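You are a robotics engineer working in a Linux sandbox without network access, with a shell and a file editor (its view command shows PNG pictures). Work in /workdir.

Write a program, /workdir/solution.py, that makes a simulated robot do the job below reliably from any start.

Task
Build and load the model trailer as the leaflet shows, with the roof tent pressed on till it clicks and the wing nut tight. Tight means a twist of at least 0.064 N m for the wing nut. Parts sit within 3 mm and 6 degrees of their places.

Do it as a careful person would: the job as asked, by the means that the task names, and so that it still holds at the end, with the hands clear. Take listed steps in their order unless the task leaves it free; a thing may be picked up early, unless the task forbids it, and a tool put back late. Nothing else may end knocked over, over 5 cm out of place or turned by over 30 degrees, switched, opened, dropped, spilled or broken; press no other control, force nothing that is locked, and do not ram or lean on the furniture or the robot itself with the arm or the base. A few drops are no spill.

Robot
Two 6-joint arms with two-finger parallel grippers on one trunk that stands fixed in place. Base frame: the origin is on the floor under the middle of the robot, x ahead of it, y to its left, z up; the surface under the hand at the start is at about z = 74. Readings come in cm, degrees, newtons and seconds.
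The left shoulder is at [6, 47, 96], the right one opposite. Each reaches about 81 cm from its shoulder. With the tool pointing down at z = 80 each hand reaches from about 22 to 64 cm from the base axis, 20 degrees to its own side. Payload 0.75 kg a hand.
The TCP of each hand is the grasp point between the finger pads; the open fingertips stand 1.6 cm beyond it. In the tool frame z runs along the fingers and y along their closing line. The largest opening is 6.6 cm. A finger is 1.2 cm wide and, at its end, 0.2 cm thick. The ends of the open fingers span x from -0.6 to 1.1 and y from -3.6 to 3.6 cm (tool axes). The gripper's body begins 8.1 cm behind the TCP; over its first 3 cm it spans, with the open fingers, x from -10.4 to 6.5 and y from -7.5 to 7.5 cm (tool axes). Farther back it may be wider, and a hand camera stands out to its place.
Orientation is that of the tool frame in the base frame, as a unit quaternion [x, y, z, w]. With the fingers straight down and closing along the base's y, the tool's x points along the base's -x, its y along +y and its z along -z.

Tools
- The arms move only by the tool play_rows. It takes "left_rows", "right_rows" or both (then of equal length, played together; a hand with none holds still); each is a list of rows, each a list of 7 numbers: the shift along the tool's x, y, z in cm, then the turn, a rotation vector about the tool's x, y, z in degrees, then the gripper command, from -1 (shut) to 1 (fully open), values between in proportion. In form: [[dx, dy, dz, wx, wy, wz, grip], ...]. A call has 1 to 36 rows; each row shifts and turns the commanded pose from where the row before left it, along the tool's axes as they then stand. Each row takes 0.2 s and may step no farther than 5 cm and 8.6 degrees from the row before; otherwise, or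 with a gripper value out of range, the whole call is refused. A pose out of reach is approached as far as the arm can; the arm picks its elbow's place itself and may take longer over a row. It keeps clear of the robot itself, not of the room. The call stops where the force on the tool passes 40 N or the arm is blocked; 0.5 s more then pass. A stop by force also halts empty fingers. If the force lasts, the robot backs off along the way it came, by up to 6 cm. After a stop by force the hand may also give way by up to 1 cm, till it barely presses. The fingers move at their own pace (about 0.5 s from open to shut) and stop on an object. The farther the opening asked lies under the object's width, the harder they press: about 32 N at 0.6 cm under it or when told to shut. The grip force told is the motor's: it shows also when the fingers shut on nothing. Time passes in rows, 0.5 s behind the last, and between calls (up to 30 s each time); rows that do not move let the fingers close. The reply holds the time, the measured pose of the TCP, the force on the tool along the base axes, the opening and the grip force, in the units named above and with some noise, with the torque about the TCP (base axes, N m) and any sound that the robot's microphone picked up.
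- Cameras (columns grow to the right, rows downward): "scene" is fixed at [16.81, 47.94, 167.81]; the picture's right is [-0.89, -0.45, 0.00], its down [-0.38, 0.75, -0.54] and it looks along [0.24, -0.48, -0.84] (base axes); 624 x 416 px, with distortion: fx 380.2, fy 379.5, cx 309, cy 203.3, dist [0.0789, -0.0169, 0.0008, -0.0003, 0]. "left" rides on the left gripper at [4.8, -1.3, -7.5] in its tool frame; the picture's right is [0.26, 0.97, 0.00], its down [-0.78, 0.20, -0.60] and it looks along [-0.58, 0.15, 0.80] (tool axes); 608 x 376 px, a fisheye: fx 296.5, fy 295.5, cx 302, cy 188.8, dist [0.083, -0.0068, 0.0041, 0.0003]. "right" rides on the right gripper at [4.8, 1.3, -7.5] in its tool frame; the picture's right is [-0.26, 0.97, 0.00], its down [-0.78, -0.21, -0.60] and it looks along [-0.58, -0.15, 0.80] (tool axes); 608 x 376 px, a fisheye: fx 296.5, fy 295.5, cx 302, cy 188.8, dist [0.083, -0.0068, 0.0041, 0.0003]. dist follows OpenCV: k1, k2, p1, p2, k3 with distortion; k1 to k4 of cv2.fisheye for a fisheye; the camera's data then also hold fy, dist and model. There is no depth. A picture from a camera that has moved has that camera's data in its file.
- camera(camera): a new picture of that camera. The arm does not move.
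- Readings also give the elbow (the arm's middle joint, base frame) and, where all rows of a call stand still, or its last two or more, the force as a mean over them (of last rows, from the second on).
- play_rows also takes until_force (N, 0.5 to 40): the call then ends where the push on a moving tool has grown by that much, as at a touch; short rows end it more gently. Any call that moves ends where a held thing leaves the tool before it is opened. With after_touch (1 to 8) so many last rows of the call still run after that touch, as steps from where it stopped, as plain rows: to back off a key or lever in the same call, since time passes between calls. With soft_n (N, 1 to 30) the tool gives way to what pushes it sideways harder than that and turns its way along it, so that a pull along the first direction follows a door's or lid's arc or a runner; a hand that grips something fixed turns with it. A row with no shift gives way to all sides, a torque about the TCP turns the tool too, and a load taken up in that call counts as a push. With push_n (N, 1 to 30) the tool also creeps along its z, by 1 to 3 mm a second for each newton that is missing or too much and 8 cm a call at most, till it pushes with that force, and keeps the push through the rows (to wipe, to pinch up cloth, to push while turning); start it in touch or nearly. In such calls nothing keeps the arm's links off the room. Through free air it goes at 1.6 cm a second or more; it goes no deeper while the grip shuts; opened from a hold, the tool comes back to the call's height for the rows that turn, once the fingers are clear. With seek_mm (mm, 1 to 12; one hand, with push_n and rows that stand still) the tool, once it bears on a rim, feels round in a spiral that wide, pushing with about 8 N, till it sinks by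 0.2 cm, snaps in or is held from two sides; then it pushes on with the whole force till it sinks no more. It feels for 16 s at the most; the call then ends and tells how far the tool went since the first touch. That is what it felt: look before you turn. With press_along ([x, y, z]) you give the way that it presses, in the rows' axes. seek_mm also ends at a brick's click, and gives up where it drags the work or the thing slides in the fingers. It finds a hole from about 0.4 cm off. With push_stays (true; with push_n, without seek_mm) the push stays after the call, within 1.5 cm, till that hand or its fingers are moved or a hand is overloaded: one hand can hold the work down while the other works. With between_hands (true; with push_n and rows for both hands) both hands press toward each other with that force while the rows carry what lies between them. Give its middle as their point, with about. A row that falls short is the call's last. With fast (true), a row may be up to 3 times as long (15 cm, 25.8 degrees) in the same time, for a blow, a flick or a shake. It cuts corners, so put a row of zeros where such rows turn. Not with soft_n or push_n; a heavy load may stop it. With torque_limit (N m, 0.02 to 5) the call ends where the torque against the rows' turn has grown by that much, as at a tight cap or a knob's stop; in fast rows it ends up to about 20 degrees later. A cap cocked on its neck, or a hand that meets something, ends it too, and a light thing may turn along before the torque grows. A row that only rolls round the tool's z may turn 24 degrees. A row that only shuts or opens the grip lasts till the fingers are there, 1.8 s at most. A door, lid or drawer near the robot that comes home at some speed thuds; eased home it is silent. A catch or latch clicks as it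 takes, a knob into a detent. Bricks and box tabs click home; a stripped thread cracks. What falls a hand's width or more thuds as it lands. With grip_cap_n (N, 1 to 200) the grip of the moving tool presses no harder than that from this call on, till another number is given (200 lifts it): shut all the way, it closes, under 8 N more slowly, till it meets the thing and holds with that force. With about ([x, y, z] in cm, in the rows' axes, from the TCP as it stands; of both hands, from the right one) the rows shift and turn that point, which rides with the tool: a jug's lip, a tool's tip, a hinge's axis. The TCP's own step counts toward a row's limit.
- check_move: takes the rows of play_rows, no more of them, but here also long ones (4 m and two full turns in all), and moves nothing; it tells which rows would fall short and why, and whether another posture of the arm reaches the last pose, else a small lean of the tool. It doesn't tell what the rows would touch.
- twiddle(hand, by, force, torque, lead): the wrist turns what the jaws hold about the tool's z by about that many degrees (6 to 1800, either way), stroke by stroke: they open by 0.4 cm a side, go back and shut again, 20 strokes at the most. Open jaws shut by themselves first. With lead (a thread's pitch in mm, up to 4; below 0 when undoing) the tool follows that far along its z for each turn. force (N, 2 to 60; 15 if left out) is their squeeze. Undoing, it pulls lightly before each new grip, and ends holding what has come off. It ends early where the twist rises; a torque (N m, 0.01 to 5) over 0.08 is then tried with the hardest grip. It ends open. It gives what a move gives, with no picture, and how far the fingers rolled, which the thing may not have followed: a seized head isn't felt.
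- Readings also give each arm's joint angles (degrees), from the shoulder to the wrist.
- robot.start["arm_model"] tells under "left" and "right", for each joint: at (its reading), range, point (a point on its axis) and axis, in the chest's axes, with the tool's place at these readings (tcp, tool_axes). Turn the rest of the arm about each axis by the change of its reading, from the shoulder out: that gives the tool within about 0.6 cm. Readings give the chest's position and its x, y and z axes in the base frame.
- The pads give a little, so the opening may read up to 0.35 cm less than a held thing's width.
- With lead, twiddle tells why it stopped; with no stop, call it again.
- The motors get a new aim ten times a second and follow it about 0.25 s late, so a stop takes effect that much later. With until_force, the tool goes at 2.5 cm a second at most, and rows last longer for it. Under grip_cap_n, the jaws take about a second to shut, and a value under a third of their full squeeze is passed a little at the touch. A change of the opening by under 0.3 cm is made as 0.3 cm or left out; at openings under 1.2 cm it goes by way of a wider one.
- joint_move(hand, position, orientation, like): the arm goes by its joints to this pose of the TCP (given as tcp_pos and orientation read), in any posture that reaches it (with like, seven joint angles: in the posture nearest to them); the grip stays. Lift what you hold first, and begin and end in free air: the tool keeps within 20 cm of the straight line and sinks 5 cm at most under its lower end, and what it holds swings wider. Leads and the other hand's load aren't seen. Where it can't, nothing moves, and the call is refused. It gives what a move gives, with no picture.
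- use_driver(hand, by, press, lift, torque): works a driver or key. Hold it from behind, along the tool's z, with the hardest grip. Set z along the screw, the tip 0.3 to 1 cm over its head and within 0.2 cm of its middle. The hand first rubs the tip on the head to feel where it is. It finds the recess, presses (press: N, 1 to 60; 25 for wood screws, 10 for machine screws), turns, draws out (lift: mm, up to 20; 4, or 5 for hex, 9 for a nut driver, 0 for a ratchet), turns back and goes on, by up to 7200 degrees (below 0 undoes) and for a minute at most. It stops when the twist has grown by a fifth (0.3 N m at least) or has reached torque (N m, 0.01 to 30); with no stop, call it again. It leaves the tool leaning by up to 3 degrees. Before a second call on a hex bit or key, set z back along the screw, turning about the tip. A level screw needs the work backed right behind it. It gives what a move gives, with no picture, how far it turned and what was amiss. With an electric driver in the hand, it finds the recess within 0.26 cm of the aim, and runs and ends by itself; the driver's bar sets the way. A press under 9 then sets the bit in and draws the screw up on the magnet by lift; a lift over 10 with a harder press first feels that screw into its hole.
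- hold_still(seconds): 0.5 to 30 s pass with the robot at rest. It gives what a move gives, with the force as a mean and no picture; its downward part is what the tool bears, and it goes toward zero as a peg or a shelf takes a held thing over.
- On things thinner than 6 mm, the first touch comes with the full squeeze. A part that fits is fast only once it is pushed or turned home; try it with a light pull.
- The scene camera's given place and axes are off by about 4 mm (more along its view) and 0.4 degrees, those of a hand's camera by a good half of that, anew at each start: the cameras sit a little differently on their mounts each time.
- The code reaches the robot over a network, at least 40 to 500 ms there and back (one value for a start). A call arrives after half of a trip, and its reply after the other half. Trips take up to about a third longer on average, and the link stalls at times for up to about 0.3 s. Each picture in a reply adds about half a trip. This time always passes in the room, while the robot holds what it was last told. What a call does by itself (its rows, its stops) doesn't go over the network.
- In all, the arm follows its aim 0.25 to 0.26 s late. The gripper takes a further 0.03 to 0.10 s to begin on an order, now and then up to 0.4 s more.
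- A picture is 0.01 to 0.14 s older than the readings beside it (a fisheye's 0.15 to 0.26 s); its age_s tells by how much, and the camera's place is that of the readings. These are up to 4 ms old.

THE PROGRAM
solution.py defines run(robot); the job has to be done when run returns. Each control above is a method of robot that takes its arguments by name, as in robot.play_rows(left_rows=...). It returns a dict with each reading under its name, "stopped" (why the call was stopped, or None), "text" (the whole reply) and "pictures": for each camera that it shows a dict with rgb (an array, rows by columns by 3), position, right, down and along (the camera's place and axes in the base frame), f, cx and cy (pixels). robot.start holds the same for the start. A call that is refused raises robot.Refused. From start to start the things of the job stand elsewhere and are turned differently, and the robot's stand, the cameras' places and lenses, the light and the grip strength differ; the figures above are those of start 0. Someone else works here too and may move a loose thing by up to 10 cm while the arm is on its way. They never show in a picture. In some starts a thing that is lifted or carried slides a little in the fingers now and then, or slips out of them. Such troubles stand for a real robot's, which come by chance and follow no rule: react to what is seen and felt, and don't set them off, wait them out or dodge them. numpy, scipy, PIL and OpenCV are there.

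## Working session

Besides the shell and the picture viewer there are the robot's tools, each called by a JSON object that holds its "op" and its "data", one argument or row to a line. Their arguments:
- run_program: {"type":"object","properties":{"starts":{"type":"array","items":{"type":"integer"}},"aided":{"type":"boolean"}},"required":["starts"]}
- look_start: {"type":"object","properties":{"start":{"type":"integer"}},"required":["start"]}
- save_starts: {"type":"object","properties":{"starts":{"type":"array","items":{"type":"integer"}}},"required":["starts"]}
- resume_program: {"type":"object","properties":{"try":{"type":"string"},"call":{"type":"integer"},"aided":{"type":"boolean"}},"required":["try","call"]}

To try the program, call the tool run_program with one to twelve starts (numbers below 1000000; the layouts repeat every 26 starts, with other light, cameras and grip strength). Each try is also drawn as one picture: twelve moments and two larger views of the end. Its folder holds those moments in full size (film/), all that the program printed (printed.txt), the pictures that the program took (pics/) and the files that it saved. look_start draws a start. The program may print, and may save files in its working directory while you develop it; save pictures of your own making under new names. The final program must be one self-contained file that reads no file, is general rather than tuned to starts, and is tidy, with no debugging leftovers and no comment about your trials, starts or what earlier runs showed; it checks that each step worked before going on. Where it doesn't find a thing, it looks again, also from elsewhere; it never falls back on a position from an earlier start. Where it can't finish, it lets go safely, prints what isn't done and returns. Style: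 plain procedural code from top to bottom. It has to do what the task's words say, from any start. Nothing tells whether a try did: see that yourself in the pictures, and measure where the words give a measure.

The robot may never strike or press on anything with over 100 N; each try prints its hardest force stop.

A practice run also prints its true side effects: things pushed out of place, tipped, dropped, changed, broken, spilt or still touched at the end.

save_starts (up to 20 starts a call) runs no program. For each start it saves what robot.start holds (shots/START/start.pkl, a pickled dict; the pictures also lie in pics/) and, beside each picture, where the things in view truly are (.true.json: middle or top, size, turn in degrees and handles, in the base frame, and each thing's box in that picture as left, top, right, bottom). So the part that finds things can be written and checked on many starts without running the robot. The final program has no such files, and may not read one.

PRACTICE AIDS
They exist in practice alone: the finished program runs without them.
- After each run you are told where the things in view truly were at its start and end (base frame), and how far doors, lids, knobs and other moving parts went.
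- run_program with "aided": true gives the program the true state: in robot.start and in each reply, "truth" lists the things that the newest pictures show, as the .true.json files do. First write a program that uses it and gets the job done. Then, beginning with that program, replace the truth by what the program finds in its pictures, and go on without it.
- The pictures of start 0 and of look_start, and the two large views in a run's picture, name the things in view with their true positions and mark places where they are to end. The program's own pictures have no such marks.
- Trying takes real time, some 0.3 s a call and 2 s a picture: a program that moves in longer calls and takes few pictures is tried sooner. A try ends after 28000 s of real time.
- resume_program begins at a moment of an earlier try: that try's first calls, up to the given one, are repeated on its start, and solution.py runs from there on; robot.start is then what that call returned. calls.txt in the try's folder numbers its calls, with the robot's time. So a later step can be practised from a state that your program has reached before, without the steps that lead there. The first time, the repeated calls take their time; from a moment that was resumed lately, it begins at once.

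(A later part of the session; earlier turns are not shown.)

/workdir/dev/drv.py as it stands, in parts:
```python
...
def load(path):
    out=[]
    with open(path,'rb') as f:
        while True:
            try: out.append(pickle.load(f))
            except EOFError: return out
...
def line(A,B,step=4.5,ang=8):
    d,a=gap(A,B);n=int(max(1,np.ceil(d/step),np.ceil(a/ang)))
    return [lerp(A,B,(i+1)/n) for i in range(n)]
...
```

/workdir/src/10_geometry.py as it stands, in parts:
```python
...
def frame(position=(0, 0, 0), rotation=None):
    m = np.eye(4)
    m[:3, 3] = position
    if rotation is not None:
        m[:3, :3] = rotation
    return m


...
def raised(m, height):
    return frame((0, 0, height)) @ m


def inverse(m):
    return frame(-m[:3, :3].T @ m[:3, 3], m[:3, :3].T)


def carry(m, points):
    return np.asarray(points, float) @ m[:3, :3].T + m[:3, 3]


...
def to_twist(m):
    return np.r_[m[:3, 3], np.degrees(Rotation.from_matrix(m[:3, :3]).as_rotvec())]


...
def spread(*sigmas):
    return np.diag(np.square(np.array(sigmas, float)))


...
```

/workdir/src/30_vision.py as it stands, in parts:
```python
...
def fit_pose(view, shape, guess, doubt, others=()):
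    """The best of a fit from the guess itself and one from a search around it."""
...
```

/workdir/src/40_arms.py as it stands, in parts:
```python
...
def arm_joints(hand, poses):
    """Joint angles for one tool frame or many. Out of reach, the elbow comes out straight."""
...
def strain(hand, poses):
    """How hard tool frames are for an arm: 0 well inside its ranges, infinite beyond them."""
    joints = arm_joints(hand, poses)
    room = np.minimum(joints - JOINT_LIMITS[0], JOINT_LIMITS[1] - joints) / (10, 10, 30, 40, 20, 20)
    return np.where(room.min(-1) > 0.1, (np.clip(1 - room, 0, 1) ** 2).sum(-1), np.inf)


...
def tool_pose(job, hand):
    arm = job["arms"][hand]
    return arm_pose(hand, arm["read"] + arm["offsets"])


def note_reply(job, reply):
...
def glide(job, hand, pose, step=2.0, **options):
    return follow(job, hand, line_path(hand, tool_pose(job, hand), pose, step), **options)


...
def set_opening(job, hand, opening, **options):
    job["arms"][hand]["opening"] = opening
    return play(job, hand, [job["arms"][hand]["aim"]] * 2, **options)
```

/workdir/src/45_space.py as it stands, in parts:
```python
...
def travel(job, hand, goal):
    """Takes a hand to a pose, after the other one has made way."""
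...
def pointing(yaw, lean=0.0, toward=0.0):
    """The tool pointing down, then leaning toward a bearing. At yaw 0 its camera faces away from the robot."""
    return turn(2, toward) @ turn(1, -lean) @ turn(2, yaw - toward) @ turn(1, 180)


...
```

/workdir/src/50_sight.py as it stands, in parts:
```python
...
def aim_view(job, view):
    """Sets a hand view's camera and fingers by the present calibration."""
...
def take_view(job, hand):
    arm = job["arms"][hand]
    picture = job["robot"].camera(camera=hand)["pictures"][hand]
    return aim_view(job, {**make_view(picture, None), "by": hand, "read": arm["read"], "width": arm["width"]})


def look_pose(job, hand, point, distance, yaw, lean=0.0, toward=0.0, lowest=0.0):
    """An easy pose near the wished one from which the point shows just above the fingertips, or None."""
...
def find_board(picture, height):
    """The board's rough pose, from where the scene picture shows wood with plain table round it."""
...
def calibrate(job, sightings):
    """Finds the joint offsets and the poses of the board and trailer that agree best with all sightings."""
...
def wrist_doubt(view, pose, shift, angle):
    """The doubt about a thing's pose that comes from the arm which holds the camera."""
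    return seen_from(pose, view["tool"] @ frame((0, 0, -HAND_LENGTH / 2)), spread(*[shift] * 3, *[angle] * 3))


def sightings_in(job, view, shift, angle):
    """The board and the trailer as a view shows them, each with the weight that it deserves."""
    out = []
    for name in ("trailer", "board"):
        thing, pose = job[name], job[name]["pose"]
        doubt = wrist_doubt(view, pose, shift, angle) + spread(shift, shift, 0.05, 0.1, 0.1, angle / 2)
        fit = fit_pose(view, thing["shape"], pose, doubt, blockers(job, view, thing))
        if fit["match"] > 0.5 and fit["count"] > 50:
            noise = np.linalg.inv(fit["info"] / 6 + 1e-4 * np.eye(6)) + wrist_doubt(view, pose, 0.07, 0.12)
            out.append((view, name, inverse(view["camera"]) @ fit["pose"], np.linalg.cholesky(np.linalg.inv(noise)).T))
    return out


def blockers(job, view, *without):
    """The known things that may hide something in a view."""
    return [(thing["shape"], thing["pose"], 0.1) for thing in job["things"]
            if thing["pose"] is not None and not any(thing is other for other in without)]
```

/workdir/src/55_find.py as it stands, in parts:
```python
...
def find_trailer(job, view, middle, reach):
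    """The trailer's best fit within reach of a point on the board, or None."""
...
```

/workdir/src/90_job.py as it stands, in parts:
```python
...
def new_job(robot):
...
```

View /workdir/v/a.png

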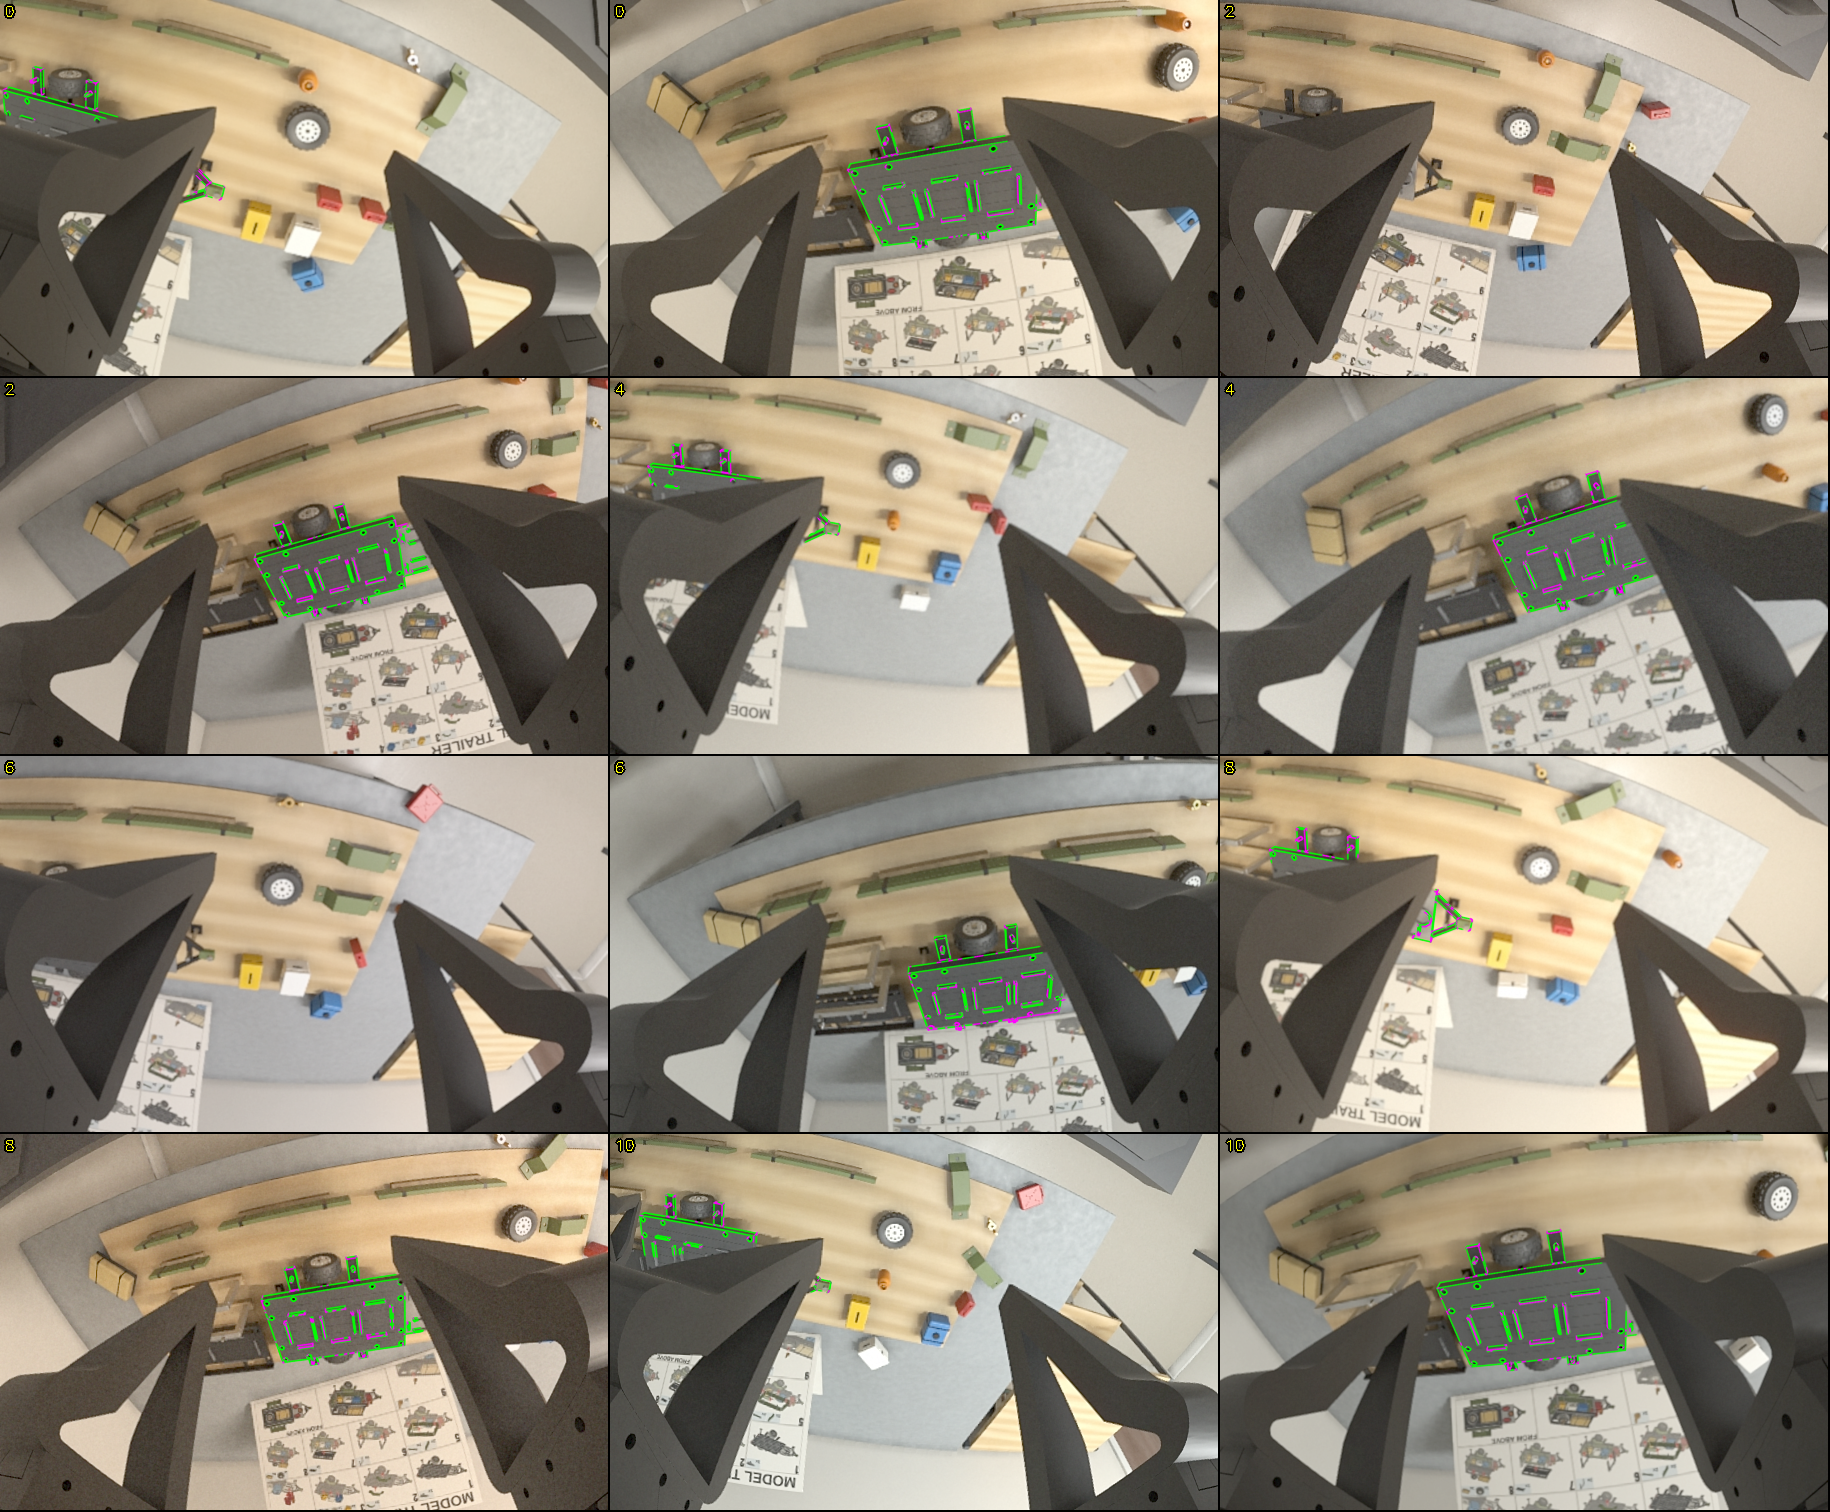

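```bash
cd /workdir; cat >> src/55_find.py <<'E'
SURVEY = (  # hand, what to look at, a point on it, distance, and the tool's yaw, lean and bearing of lean
    ("right", "trailer", (0, 2, 0), 25, 0, 0, 0), ("right", "trailer", (0, 0, 0), 21, 90, 25, 90),
    ("right", "trailer", (0, 0, 0), 21, 160, 25, 0), ("right", "board", (0, -28, 2), 28, 30, 0, 0),
    ("right", "board", (-12, -38, 0), 26, -70, 0, 0), ("right", "trailer", (0, -2, 0), 21, -60, 30, 0),
    ("left", "trailer", (0, 8, 0), 27, -50, 20, -50), ("left", "trailer", (0, 11, 0), 21, -130, 35, -30),
    ("left", "trailer", (0, 13, 0), 21, 40, 30, -70), ("left", "board", (8, 27, 0), 27, -30, 0, 0),
    ("left", "board", (20, 33, 0), 26, 20, 10, 0), ("left", "board", (0, 42, 0), 27, 80, 0, 0),
    ("left", "board", (-15, 38, 0), 26, 130, 0, 0), ("left", "board", (-13, 24, 0), 26, -110, 0, 0))


def survey(job):
    """Looks over the table with both hands and calibrates the arms by it. Gives the views."""
    board, trailer = job["board"], job["trailer"]
    board["pose"] = find_board(job["robot"].start["pictures"]["scene"], TABLE_HEIGHT + BOARD_THICK)
    trailer["pose"] = raised(board["pose"], DECK_HEIGHT)
    views, sightings = [], []
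    for hand, name, point, distance, *bearing in SURVEY:
        pose = look_pose(job, hand, carry(job[name]["pose"], point), distance, *bearing, lowest=TABLE_HEIGHT + 16)
        if pose is None or not travel(job, hand, pose):
            continue
        view = take_view(job, hand)
        views.append(view)
        known = sum(other["by"] == hand and seen == "trailer" for other, seen, _, _ in sightings)
        if known:
            sightings += sightings_in(job, view, 0.7 / known, 1.8 / known)
        else:
            fit = find_trailer(job, view, trailer["pose"], 5)
            sightings += [sighting(view, "trailer", fit)] if fit else []
        calibrate(job, sightings)
        trace("survey", hand, [name for other, name, _, _ in sightings if other is view], job["arms"][hand]["offsets"], to_twist(board["pose"]), to_twist(inverse(board["pose"]) @ trailer["pose"]))
    sightings = [found for view in views for found in sightings_in(job, aim_view(job, view), 0.12, 0.25)]
    calibrate(job, sightings)
    trace("calibrated", len(sightings), *(arm["offsets"] for arm in job["arms"].values()), to_twist(board["pose"]), to_twist(inverse(board["pose"]) @ trailer["pose"]))
    return [aim_view(job, view) for view in views]


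E
python3 - <<'E'
s=open('/workdir/src/50_sight.py').read()
a=s.index('def sightings_in');b=s.index('def blockers')
s=s[:a]+'''def sighting(view, name, fit):
    """A thing's pose as the camera saw it, with the weight that this deserves."""
    noise = np.linalg.inv(fit["info"] / 6 + 1e-4 * np.eye(6)) + wrist_doubt(view, fit["pose"], 0.07, 0.12)
    return view, name, inverse(view["camera"]) @ fit["pose"], np.linalg.cholesky(np.linalg.inv(noise)).T


def sightings_in(job, view, shift, angle):
    out = []
    for name in ("trailer", "board"):
        thing, pose = job[name], job[name]["pose"]
        doubt = wrist_doubt(view, pose, shift, angle) + spread(shift, shift, 0.05, 0.1, 0.1, angle / 2)
        fit = fit_pose(view, thing["shape"], pose, doubt, blockers(job, view, thing))
        trace("  sighting", name, fit["match"], fit["count"], fit["strayed"], to_twist(inverse(pose) @ fit["pose"]))
        if fit["match"] > 0.5 and fit["count"] > 60:
            out.append(sighting(view, name, fit))
    return out


'''+s[b:]
open('/workdir/src/50_sight.py','w').write(s)
E
cat > dev/tail.py <<'E'


# ---- development harness (not part of the final program) ----
import pickle as _pickle, time as _time, traceback as _traceback
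np.set_printoptions(suppress=True, linewidth=220, precision=2)
_state = {"calls": 0, "t0": _time.time(), "robot": 0.0}


def trace(*items):
    print(f"[{_state['calls']}]", *(f"{x:.2f}" if isinstance(x, (float, np.floating)) else x for x in items), flush=True)


def _slim(reply):
    out = dict(reply)
    out["pictures"] = {k: {a: b for a, b in p.items() if a != "rgb"} for k, p in (reply.get("pictures") or {}).items()}
    return out


class _Log:
    def __init__(self, robot):
        self.robot, self.start, self.Refused = robot, robot.start, robot.Refused
        self.file = open("log.pkl", "wb")
        _pickle.dump(("start", {}, _slim(robot.start)), self.file)

    def __getattr__(self, name):
        def call(**arguments):
            t = _time.time()
            reply = getattr(self.robot, name)(**arguments)
            _state["robot"] += _time.time() - t
            _state["calls"] += 1
            _pickle.dump((name, arguments, {**_slim(reply), "real": _time.time() - t}), self.file)
            self.file.flush()
            if reply["stopped"] or "out of reach" in reply["text"] or "ound" in reply["text"].replace("round", ""):
                trace("NOTE", name, [line for line in reply["text"].split("\n") if not line.startswith(("left", "right", "chest", "time"))])
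            return reply
        return call


def checkpoint(job, label):
    kept = {k: v for k, v in job.items() if k != "robot"}
    with open(f"ck_{_state['calls']}.pkl", "wb") as f:
        _pickle.dump(kept, f)
    trace("CHECKPOINT", label, "time", job["reply"]["time"], "real", _time.time() - _state["t0"])


_run = run


def run(robot):
    print("began", _time.strftime("%H:%M:%S"))
    try:
        _run(_Log(robot))
    except Exception:
        print(_traceback.format_exc())
    print("ended", _time.strftime("%H:%M:%S"), "calls", _state["calls"], "real", round(_time.time() - _state["t0"]), "in robot", round(_state["robot"]), "cpu", round(_time.process_time()))
E
cat > build.py <<'E'
"""build.py [final] [extra files...]: joins src/ into solution.py"""
import glob, re, sys
final = 'final' in sys.argv
text = ''.join(open(f).read().rstrip() + '\n\n\n' for f in sorted(glob.glob('/workdir/src/*.py')))
if final:
    text = ''.join(l for l in text.splitlines(True) if not re.match(r'\s*(trace|checkpoint)\(', l)).rstrip() + '\n'
else:
    text += ''.join(open(f).read() + '\n\n' for f in sys.argv[1:]) + open('/workdir/dev/tail.py').read()
compile(text, 'solution.py', 'exec')
open('/workdir/solution.py', 'w').write(text)
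print(len(text.splitlines()), 'lines')
E
cat > dev/x_survey.py <<'E'
def run(robot):
    job = new_job(robot)
    views = survey(job)
    checkpoint(job, "survey")
    trailer = job["trailer"]
    hand = "right"
    def err(pose): return to_twist(frame(-pose[:3, 3]) @ tool_pose(job, hand) @ inverse(frame((0, 0, 0), pose[:3, :3])))
    def grasp():
        poses = np.array([trailer["pose"] @ frame((0, -2.65, 0.15)) @ pointing(0, lean, 0) @ frame((-0.0, 0, -1.66)) for lean in range(0, 45, 3)])
        return poses[np.argmin(strain(hand, poses) + np.arange(len(poses)) * 0.05)]
    job["arms"][hand]["opening"] = 2.6
    for height in (5, 2):
        pose = raised(grasp(), height)
        travel(job, hand, pose) if height == 5 else glide(job, hand, pose, 1)
        trace("arrived", err(pose))
        for k in range(3):
            glide(job, hand, pose, 1); trace("   again", err(pose), job["arms"][hand]["lag"].ravel())
        view = take_view(job, hand)
        fit = fit_pose(view, trailer["shape"], trailer["pose"], wrist_doubt(view, trailer["pose"], 0.15, 0.25))
        trace("close fit", fit["match"], fit["count"], to_twist(inverse(trailer["pose"]) @ fit["pose"]))
        trailer["pose"] = fit["pose"]
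    for d in ((0.1, 0, 0), (0.1, 0.1, 0), (0, 0.1, 0), (0, 0, 0), (0, 0, -0.3), (0, 0, -0.6), (0, 0, -0.9), (0, 0, -1.2)):
        pose = frame(d) @ raised(grasp(), 2)
        glide(job, hand, pose, 1); trace("step", d, err(pose), job["reply"]["right_wrist_force"])
    pose = grasp()
    glide(job, hand, pose, 0.4); trace("down", err(pose), job["reply"]["right_wrist_force"])
    set_opening(job, hand, 0); trace("shut", err(pose), job["reply"]["right_wrist_force"], job["arms"][hand]["width"])
    goal = frame((-5.6, 3, 0)) @ pose
    glide(job, hand, goal, 0.5, free=False); trace("dragged", err(goal), job["reply"]["right_wrist_force"], job["arms"][hand]["width"])
    set_opening(job, hand, 2.4)
    job["arms"][hand]["opening"] = 6.6
    glide(job, hand, raised(tool_pose(job, hand), 8))
    view = take_view(job, hand)
    fit = find_trailer(job, view, trailer["pose"], 5)
    trace("after", fit and (fit["match"], to_twist(inverse(trailer["pose"]) @ fit["pose"])))
    pose = raised(tool_pose(job, hand), 3)
    reply = job["robot"].joint_move(hand=hand, position=pose[:3, 3].tolist(), orientation=Rotation.from_matrix(pose[:3, :3]).as_quat().tolist())
    note_reply(job, reply); trace("joint_move", job["arms"][hand]["read"] - arm_joints(hand, pose), reply["time"])
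    job["arms"][hand]["aim"] = pose
    for d in (-2, 0):
        glide(job, hand, raised(pose, d)); trace("then", job["arms"][hand]["lag"].ravel())
E
cat >> dev/lib.py <<'E'
import pickle, time, json
def trace(*items): print(*(f"{x:.2f}" if isinstance(x,(float,np.floating)) else x for x in items))
def checkpoint(*a): pass
def load_log(run):
    out=[];d=_g.glob(f'/workdir/runs/{run}*')[0]
    with open(d+'/log.pkl','rb') as f:
        while True:
            try: out.append(pickle.load(f))
            except EOFError: return d,out
def with_pictures(d,n,reply):
    reply=dict(reply);reply['pictures']={k:{**p,'rgb':cv2.imread(f'{d}/pics/{n:03d}_{k}.png')[:,:,::-1].copy()} for k,p in reply['pictures'].items()}
    return reply
class Replay:
    """feeds the replies of a logged try back to the code"""
    class Refused(Exception): pass
    class Done(Exception): pass
    def __init__(s,run,n=0):
        s.d,s.log=load_log(run);s.n=n;s.start=with_pictures(s.d,0,s.log[0][2])
    def __getattr__(s,name):
        def call(**k):
            s.n+=1
            if s.n>=len(s.log) or s.log[s.n][0]!=name: raise s.Done(s.n)
            return with_pictures(s.d,s.n,s.log[s.n][2])
        return call
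E
python3 build.py dev/x_survey.py
```

```text
1142 lines
```

{"op": "run_program", "data": {
  "starts": [0]
}}

```text
start 0: the program ran to its end; ended at 139 s after 58 calls; force stops 0; side effects: none; picture: runs/008_start0/film.png
truly, at the start (base frame, cm): model water tank middle [66.6, 27.2, 75.9], turned -46.0 degrees; model cool box middle [57.0, 22.7, 76.6], turned -90.0 degrees; model tool chest middle [57.0, 15.4, 76.4], turned -90.0 degrees; model gas bottle middle [34.8, 15.7, 77.1], turned -174.0 degrees; model fuel can middle [49.0, 30.7, 77.1], turned -90.0 degrees; model mudguard middle [48.5, 36.8, 75.1], turned -179.0 degrees; long side panel middle [33.5, 4.2, 77.0], turned -90.0 degrees; short end panel middle [38.0, -34.3, 77.0], turned -90.0 degrees; rack hoop middle [47.8, -32.3, 79.8], turned -90.0 degrees; model fuel can middle [49.0, 23.9, 77.1], turned -90.0 degrees; model mudguard middle [31.0, 33.2, 75.6], turned -7.0 degrees; long side panel middle [33.5, -16.8, 77.0], turned -90.0 degrees; short end panel middle [33.0, -34.3, 77.0], turned -90.0 degrees; rack hoop middle [43.0, -32.3, 79.8], turned -90.0 degrees; roof rack middle [56.5, -35.8, 77.6], turned -90.0 degrees; trailer spare wheel middle [40.5, 17.7, 76.1], turned -90.0 degrees
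truly, at the end (base frame, cm): model water tank middle [66.6, 27.2, 75.9], turned -46.0 degrees; model cool box middle [57.0, 22.7, 76.6], turned -90.0 degrees; model tool chest middle [57.0, 15.4, 76.4], turned -90.0 degrees; model gas bottle middle [34.8, 15.7, 77.1], turned -174.0 degrees; model fuel can middle [49.0, 30.7, 77.1], turned -90.0 degrees; model mudguard middle [48.5, 36.8, 75.1], turned -179.0 degrees; long side panel middle [33.5, 4.2, 77.0], turned -90.0 degrees; short end panel middle [38.0, -34.3, 77.0], turned -90.0 degrees; rack hoop middle [47.8, -32.3, 79.8], turned -90.0 degrees; model fuel can middle [49.0, 23.9, 77.1], turned -90.0 degrees; model mudguard middle [31.0, 33.2, 75.6], turned -7.0 degrees; long side panel middle [33.5, -16.8, 77.0], turned -90.0 degrees; short end panel middle [33.0, -34.3, 77.0], turned -90.0 degrees; rack hoop middle [43.0, -32.3, 79.8], turned -90.0 degrees; roof rack middle [56.5, -35.8, 77.6], turned -90.0 degrees; trailer spare wheel middle [40.5, 17.7, 76.1], turned -90.0 degrees
0.12 -0.23]
[30]   sighting board 0.71 218.02 1.26 [ 0.04  0.13 -0.04  0.12 -0.26  0.04]
[30] calibrated 21 [ 0.95 -0.41  0.51 -3.11  0.45 -3.46] [ 0.15  0.17 -0.02 -1.53  1.73 -0.19] [45.57 -7.05 74.7   0.    0.   -0.19] [ 4.54 -5.52  6.24  0.    0.   -0.06]
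[30] CHECKPOINT survey time 83.50 real 72.81
[32] arrived [-0.1  -0.13 -0.19 -0.32  0.39 -0.01]
[33]    again [ 0.19 -0.07  0.03 -0.22 -0.26  0.03] [-0.42  0.45 -0.05  0.38  0.46 -0.43 -0.27 -0.31  0.23  0.63 -0.3  -0.25]
[34]    again [ 0.35  0.13  0.09  0.18 -0.77 -0.11] [-0.42  0.67 -0.05  0.38  0.08 -0.43 -0.25 -0.31 -0.34  0.31 -0.3  -0.06]
[35]    again [-0.13  0.07 -0.05 -0.25  0.28 -0.22] [-0.42  0.87 -0.05  0.38  0.08 -0.04 -0.09 -0.31 -0.6   0.27  0.14 -0.06]
[36] close fit 0.77 587.34 [-0.12 -0.03  0.02  0.31  0.43  0.13]
[37] arrived [-0.38  0.27  0.01 -0.46  0.24  0.31]
[38]    again [-0.09 -0.02 -0.22 -0.03  0.26  0.24] [ 0.13  0.87 -0.05  0.38  0.49 -0.02 -0.09 -0.16 -0.47  0.16  0.14 -0.06]
[39]    again [-0.06 -0.1  -0.21 -0.2   0.16 -0.11] [ 0.11  0.96  0.2   0.31  0.49 -0.02 -0.09 -0.16 -0.47  0.16  0.04  0.05]
[40]    again [ 0.04 -0.04 -0.02 -0.08  0.04 -0.04] [ 0.07  1.06  0.07  0.31  0.49 -0.01 -0.09 -0.16 -0.47  0.12  0.15  0.05]
[41] close fit 0.77 460.59 [ 0.05 -0.01  0.02  0.02  0.01 -0.06]
[42] step (0.1, 0, 0) [-0.09  0.07  0.1   0.08  0.12  0.07] [-7.8, -6.1, -0.5]
[43] step (0.1, 0.1, 0) [ 0.06  0.02  0.06  0.19 -0.21  0.09] [-3.7, -3.2, 1.3]
[44] step (0, 0.1, 0) [ 0.05 -0.06 -0.2   0.16 -0.03  0.03] [8.9, 6.2, -0.2]
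[45] step (0, 0, 0) [-0.04 -0.02 -0.15 -0.24  0.05  0.02] [5.1, 3.4, -2.7]
[46] step (0, 0, -0.3) [ 0.02  0.11  0.06  0.13 -0.15  0.17] [1.0, 0.2, 2.1]
[47] step (0, 0, -0.6) [-0.09 -0.01  0.07 -0.03  0.06  0.04] [0.9, 0.6, 2.9]
[48] step (0, 0, -0.9) [-0.11 -0.09 -0.18 -0.22  0.34 -0.03] [-2.4, -1.4, 1.1]
[49] step (0, 0, -1.2) [ 0.04 -0.04 -0.02 -0.09 -0.01 -0.02] [-2.8, -1.7, 2.0]
[50] down [ 0.11  0.14  0.12  0.05 -0.2  -0.12] [-1.5, -1.1, 3.0]
[51] shut [ 0.22 -0.04  0.09  0.   -0.15 -0.14] [2.0, 0.2, 6.6] 1.73
[52] dragged [ 1.15 -1.33  0.11  0.03 -0.47 -2.58] [7.3, 2.1, -3.4] 1.73
[55] after (np.float64(0.7289883894806404), array([-4.77,  2.34, -0.03,  0.03,  0.12, -3.02]))
[56] joint_move [-0.2   0.8   0.9   0.32 -0.28 -0.03] 135.80
[57] then [ 0.18  1.42  0.41  0.26  0.02  0.08  0.01 -0.19  0.17 -0.05  0.1  -0.2 ]
[58] then [ 0.18  2.14  0.78  0.26  0.02  0.08  0.   -0.19  0.17 -0.05 -0.23 -0.02]
ended 05:09:53 calls 58 real 112 in robot 88 cpu 25
```

```bash
cd /workdir; cat runs/008_start0/printed.txt | head -100; cd dev; python3 - <<'E'
from lib import *
d,L=load_log('008')
t=0
for i,(n,k,r) in enumerate(L[1:],1):
    rows=len(k.get('left_rows',k.get('right_rows',[])))
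    print(i,n,rows,round(r['real'],2),r.get('time'))
E
```

```text
began 05:08:01
[3] survey right ['trailer'] [ 0.07  0.06  0.1  -1.92  1.47 -0.48] [46.5  -6.5  74.84  0.    0.   -0.  ] [ 3.88 -6.18  6.24  0.    0.    0.  ]
[5]   sighting trailer 0.79 642.52 0.45 [-0.08 -0.18 -0.2  -0.42 -0.42 -0.06]
[5]   sighting board 0.80 105.57 1.24 [-0.74 -0.81 -0.23 -0.35 -0.57 -0.03]
[5] survey right ['trailer', 'board'] [ 0.   -0.09  0.12 -1.52  1.78 -0.34] [45.62 -7.2  74.86  0.    0.   -0.2 ] [ 4.53 -5.52  6.24  0.    0.   -0.04]
[7]   sighting trailer 0.81 675.22 0.56 [ 0.11 -0.02  0.07 -0.16  0.21 -0.01]
[7]   sighting board 0.84 293.90 0.34 [ 0.12  0.01  0.05 -0.13 -0.21 -0.03]
[7] survey right ['trailer', 'board'] [ 0.   -0.16  0.25 -1.47  1.66 -0.35] [45.68 -7.19 74.87  0.    0.   -0.23] [ 4.5  -5.52  6.24  0.    0.   -0.02]
[9]   sighting trailer 0.81 78.09 0.67 [-0.2   0.   -0.14 -0.    0.27 -0.03]
[9]   sighting board 0.72 315.88 1.16 [-0.25 -0.03 -0.03  0.16  0.63 -0.06]
[9] survey right ['trailer', 'board'] [ 0.    0.16 -0.1  -1.48  1.67 -0.16] [45.78 -7.12 74.77  0.    0.   -0.43] [ 4.52 -5.5   6.24  0.    0.   -0.02]
[11]   sighting trailer 0.00 0.00 0.00 [0. 0. 0. 0. 0. 0.]
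[11]   sighting board 0.51 83.13 1.26 [-0.01  0.09  0.21  0.21 -0.43  0.02]
[11] survey right ['board'] [ 0.    0.07  0.   -1.48  1.69 -0.08] [45.75 -7.12 74.8   0.    0.   -0.51] [ 4.52 -5.54  6.24  0.    0.   -0.01]
[13]   sighting trailer 0.81 485.22 1.35 [-0.06  0.11  0.    0.43  0.39  0.01]
[13]   sighting board 0.54 154.53 0.99 [-0.1   0.04 -0.09  0.19 -0.09  0.1 ]
[13] survey right ['trailer', 'board'] [-0.    0.09 -0.04 -1.51  1.76 -0.15] [45.72 -7.13 74.78  0.    0.   -0.45] [ 4.54 -5.53  6.24  0.    0.   -0.01]
[16] survey left ['trailer'] [ 0.82 -0.2  -0.09 -2.71  0.76 -3.55] [45.66 -7.08 74.78  0.    0.   -0.38] [ 4.54 -5.53  6.24  0.    0.   -0.01]
[18]   sighting trailer 0.71 742.21 0.43 [ 0.07 -0.09  0.06  0.08 -0.7  -0.02]
[18]   sighting board 0.61 173.78 0.59 [ 0.13 -0.09  0.04  0.38 -0.8   0.06]
[18] survey left ['trailer', 'board'] [ 0.91 -0.63  0.72 -3.06  0.48 -3.67] [45.52 -6.94 74.75  0.    0.   -0.15] [ 4.52 -5.53  6.24  0.    0.    0.01]
[20]   sighting trailer 0.70 485.80 0.28 [-0.02 -0.1   0.11 -0.2  -0.09 -0.11]
[20]   sighting board 0.94 119.39 0.63 [-0.03 -0.13  0.14 -0.17 -0.31  0.17]
[20] survey left ['trailer', 'board'] [ 0.91 -0.7   0.91 -3.    0.42 -3.75] [45.48 -6.92 74.75  0.    0.   -0.07] [ 4.54 -5.53  6.24  0.    0.   -0.03]
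[22]   sighting trailer 0.62 117.13 1.33 [-0.03 -0.27 -0.23  0.17 -0.31 -0.1 ]
[22]   sighting board 1.00 72.00 0.32 [ 0.04 -0.01 -0.06  0.06 -0.06  0.15]
[22] survey left ['trailer', 'board'] [ 0.92 -0.65  0.84 -3.02  0.42 -3.71] [45.49 -6.94 74.74  0.    0.   -0.08] [ 4.55 -5.54  6.24  0.    0.   -0.04]
[24]   sighting trailer 0.00 0.00 0.00 [0. 0. 0. 0. 0. 0.]
[24]   sighting board 1.00 44.00 0.55 [ 0.14 -0.16  0.05 -0.14 -0.05  0.18]
[24] survey left [] [ 0.92 -0.65  0.84 -3.02  0.42 -3.71] [45.49 -6.94 74.74  0.    0.   -0.08] [ 4.55 -5.54  6.24  0.    0.   -0.04]
[26]   sighting trailer 0.00 0.00 0.00 [0. 0. 0. 0. 0. 0.]
[26]   sighting board 0.84 68.00 0.87 [ 0.23 -0.2   0.14 -0.19 -0.11  0.29]
[26] survey left ['board'] [ 0.93 -0.6   0.77 -2.99  0.44 -3.68] [45.52 -6.98 74.73  0.    0.   -0.1 ] [ 4.54 -5.51  6.24  0.    0.   -0.05]
[28]   sighting trailer 0.00 0.00 0.00 [0. 0. 0. 0. 0. 0.]
[28]   sighting board 0.77 39.08 0.54 [ 0.23  0.   -0.    0.01 -0.12  0.13]
[28] survey left [] [ 0.93 -0.6   0.76 -2.99  0.44 -3.68] [45.52 -6.98 74.73  0.    0.   -0.1 ] [ 4.54 -5.51  6.24  0.    0.   -0.05]
[30]   sighting trailer 0.53 57.84 2.01 [ 0.1  -0.03 -0.14  0.57 -0.62 -0.24]
[30]   sighting board 0.71 217.70 1.17 [ 0.07  0.19 -0.1   0.2  -0.36  0.05]
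[30] survey left ['board'] [ 0.97 -0.44  0.55 -3.08  0.44 -3.52] [45.58 -7.03 74.72  0.    0.   -0.18] [ 4.54 -5.51  6.24  0.    0.   -0.04]
[30]   sighting trailer 0.80 783.53 1.40 [-0.06  0.02  0.    0.14  0.31  0.02]
[30]   sighting board 0.67 205.56 1.29 [-0.1   0.1   0.07  0.24  0.07  0.16]
[30]   sighting trailer 0.79 640.19 0.44 [ 0.03 -0.05 -0.02 -0.11  0.   -0.02]
[30]   sighting board 0.80 107.01 0.33 [-0.01 -0.01  0.02 -0.02 -0.05 -0.03]
[30]   sighting trailer 0.80 656.05 1.23 [ 0.09  0.    0.08 -0.08  0.13  0.04]
[30]   sighting board 0.84 292.55 0.83 [ 0.1   0.03  0.07 -0.05 -0.14  0.01]
[30]   sighting trailer 0.82 79.24 0.73 [-0.07 -0.05 -0.09 -0.05  0.13 -0.05]
[30]   sighting board 0.73 322.45 2.12 [-0.12 -0.08 -0.    0.08  0.51 -0.03]
[30]   sighting trailer 0.00 0.00 0.00 [0. 0. 0. 0. 0. 0.]
[30]   sighting board 0.52 83.61 1.51 [-0.04  0.1   0.18  0.15 -0.28 -0.02]
[30]   sighting trailer 0.81 484.87 1.66 [-0.03  0.09  0.02  0.25  0.32  0.  ]
[30]   sighting board 0.54 157.36 0.81 [-0.05  0.03 -0.05  0.09 -0.08  0.04]
[30]   sighting trailer 0.70 731.29 0.82 [-0.03 -0.02 -0.03 -0.12  0.15  0.02]
[30]   sighting board 0.72 179.85 1.38 [ 0.02 -0.05 -0.08  0.11  0.17  0.22]
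[30]   sighting trailer 0.71 747.36 1.19 [ 0.01  0.04 -0.04 -0.   -0.26 -0.02]
[30]   sighting board 0.62 175.43 1.31 [ 0.06  0.07 -0.03  0.23 -0.26 -0.01]
[30]   sighting trailer 0.70 485.12 0.71 [ 0.01 -0.04  0.08 -0.14 -0.11 -0.06]
[30]   sighting board 0.91 115.39 1.07 [ 0.05 -0.04  0.12 -0.12 -0.12  0.14]
[30]   sighting trailer 0.57 106.57 1.18 [-0.07 -0.11 -0.12  0.07 -0.09 -0.07]
[30]   sighting board 1.00 72.00 0.50 [-0.02  0.02 -0.02  0.02  0.02  0.11]
[30]   sighting trailer 0.00 0.00 0.00 [0. 0. 0. 0. 0. 0.]
[30]   sighting board 1.00 44.00 0.53 [ 0.04 -0.07  0.02 -0.06  0.    0.13]
[30]   sighting trailer 0.00 0.00 0.00 [0. 0. 0. 0. 0. 0.]
[30]   sighting board 0.84 68.00 1.22 [ 0.19 -0.16  0.1  -0.12 -0.08  0.24]
[30]   sighting trailer 0.00 0.00 0.00 [0. 0. 0. 0. 0. 0.]
[30]   sighting board 0.77 39.06 0.80 [ 0.18 -0.05  0.01 -0.03 -0.09  0.07]
[30]   sighting trailer 0.47 51.20 1.88 [ 0.1  -0.05 -0.15  0.32 -0.12 -0.23]
[30]   sighting board 0.71 218.02 1.26 [ 0.04  0.13 -0.04  0.12 -0.26  0.04]
[30] calibrated 21 [ 0.95 -0.41  0.51 -3.11  0.45 -3.46] [ 0.15  0.17 -0.02 -1.53  1.73 -0.19] [45.57 -7.05 74.7   0.    0.   -0.19] [ 4.54 -5.52  6.24  0.    0.   -0.06]
[30] CHECKPOINT survey time 83.50 real 72.81
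[32] arrived [-0.1  -0.13 -0.19 -0.32  0.39 -0.01]
[33]    again [ 0.19 -0.07  0.03 -0.22 -0.26  0.03] [-0.42  0.45 -0.05  0.38  0.46 -0.43 -0.27 -0.31  0.23  0.63 -0.3  -0.25]
[34]    again [ 0.35  0.13  0.09  0.18 -0.77 -0.11] [-0.42  0.67 -0.05  0.38  0.08 -0.43 -0.25 -0.31 -0.34  0.31 -0.3  -0.06]
[35]    again [-0.13  0.07 -0.05 -0.25  0.28 -0.22] [-0.42  0.87 -0.05  0.38  0.08 -0.04 -0.09 -0.31 -0.6   0.27  0.14 -0.06]
[36] close fit 0.77 587.34 [-0.12 -0.03  0.02  0.31  0.43  0.13]
[37] arrived [-0.38  0.27  0.01 -0.46  0.24  0.31]
[38]    again [-0.09 -0.02 -0.22 -0.03  0.26  0.24] [ 0.13  0.87 -0.05  0.38  0.49 -0.02 -0.09 -0.16 -0.47  0.16  0.14 -0.06]
[39]    again [-0.06 -0.1  -0.21 -0.2   0.16 -0.11] [ 0.11  0.96  0.2   0.31  0.49 -0.02 -0.09 -0.16 -0.47  0.16  0.04  0.05]
[40]    again [ 0.04 -0.04 -0.02 -0.08  0.04 -0.04] [ 0.07  1.06  0.07  0.31  0.49 -0.01 -0.09 -0.16 -0.47  0.12  0.15  0.05]
[41] close fit 0.77 460.59 [ 0.05 -0.01  0.02  0.02  0.01 -0.06]
[42] step (0.1, 0, 0) [-0.09  0.07  0.1   0.08  0.12  0.07] [-7.8, -6.1, -0.5]
[43] step (0.1, 0.1, 0) [ 0.06  0.02  0.06  0.19 -0.21  0.09] [-3.7, -3.2, 1.3]
[44] step (0, 0.1, 0) [ 0.05 -0.06 -0.2   0.16 -0.03  0.03] [8.9, 6.2, -0.2]
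[45] step (0, 0, 0) [-0.04 -0.02 -0.15 -0.24  0.05  0.02] [5.1, 3.4, -2.7]
[46] step (0, 0, -0.3) [ 0.02  0.11  0.06  0.13 -0.15  0.17] [1.0, 0.2, 2.1]
[47] step (0, 0, -0.6) [-0.09 -0.01  0.07 -0.03  0.06  0.04] [0.9, 0.6, 2.9]
[48] step (0, 0, -0.9) [-0.11 -0.09 -0.18 -0.22  0.34 -0.03] [-2.4, -1.4, 1.1]
[49] step (0, 0, -1.2) [ 0.04 -0.04 -0.02 -0.09 -0.01 -0.02] [-2.8, -1.7, 2.0]
[50] down [ 0.11  0.14  0.12  0.05 -0.2  -0.12] [-1.5, -1.1, 3.0]
[51] shut [ 0.22 -0.04  0.09  0.   -0.15 -0.14] [2.0, 0.2, 6.6] 1.73
[52] dragged [ 1.15 -1.33  0.11  0.03 -0.47 -2.58] [7.3, 2.1, -3.4] 1.73
[55] after (np.float64(0.7289883894806404), array([-4.77,  2.34, -0.03,  0.03,  0.12, -3.02]))
[56] joint_move [-0.2   0.8   0.9   0.32 -0.28 -0.03] 135.80
[57] then [ 0.18  1.42  0.41  0.26  0.02  0.08  0.01 -0.19  0.17 -0.05  0.1  -0.2 ]
[58] then [ 0.18  2.14  0.78  0.26  0.02  0.08  0.   -0.19  0.17 -0.05 -0.23 -0.02]
ended 05:09:53 calls 58 real 112 in robot 88 cpu 25
1 play_rows 13 2.02 5.2
2 play_rows 8 1.28 7.6
3 camera 0 1.06 None
4 play_rows 18 2.49 13.6
5 camera 0 1.48 None
6 play_rows 16 2.05 18.3
7 camera 0 0.94 None
8 play_rows 22 2.48 24.6
9 camera 0 1.08 None
10 play_rows 18 2.19 30.0
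11 camera 0 1.16 None
12 play_rows 15 1.99 34.5
13 camera 0 0.96 None
14 play_rows 15 2.22 39.3
15 play_rows 17 1.97 43.5
16 camera 0 0.96 None
17 play_rows 18 2.72 49.9
18 camera 0 1.21 None
19 play_rows 28 3.47 57.6
20 camera 0 1.11 None
21 play_rows 15 2.71 62.5
22 camera 0 1.4 None
23 play_rows 12 2.07 66.7
24 camera 0 1.03 None
25 play_rows 13 1.88 70.8
26 camera 0 1.52 None
27 play_rows 12 1.94 74.8
28 camera 0 1.06 None
29 play_rows 36 3.55 83.5
30 camera 0 1.23 None
31 play_rows 19 3.94 93.7
32 play_rows 15 1.89 97.6
33 play_rows 4 0.66 99.1
34 play_rows 4 0.85 100.6
35 play_rows 4 0.63 102.1
36 camera 0 0.94 None
37 play_rows 6 1.04 104.7
38 play_rows 3 0.81 106.0
39 play_rows 4 0.74 107.5
40 play_rows 4 0.64 109.0
41 camera 0 0.93 None
42 play_rows 4 1.01 111.4
43 play_rows 4 0.91 112.9
44 play_rows 4 0.93 114.4
45 play_rows 4 0.77 115.9
46 play_rows 4 0.68 117.3
47 play_rows 4 0.94 118.8
48 play_rows 3 0.59 120.1
49 play_rows 3 0.63 121.4
50 play_rows 5 0.88 123.1
51 play_rows 2 1.52 124.4
52 play_rows 17 5.18 128.5
53 play_rows 2 1.56 129.7
54 play_rows 8 1.57 132.0
55 camera 0 1.22 None
56 joint_move 0 1.88 135.8
57 play_rows 4 0.84 137.3
58 play_rows 5 0.8 139.0
```

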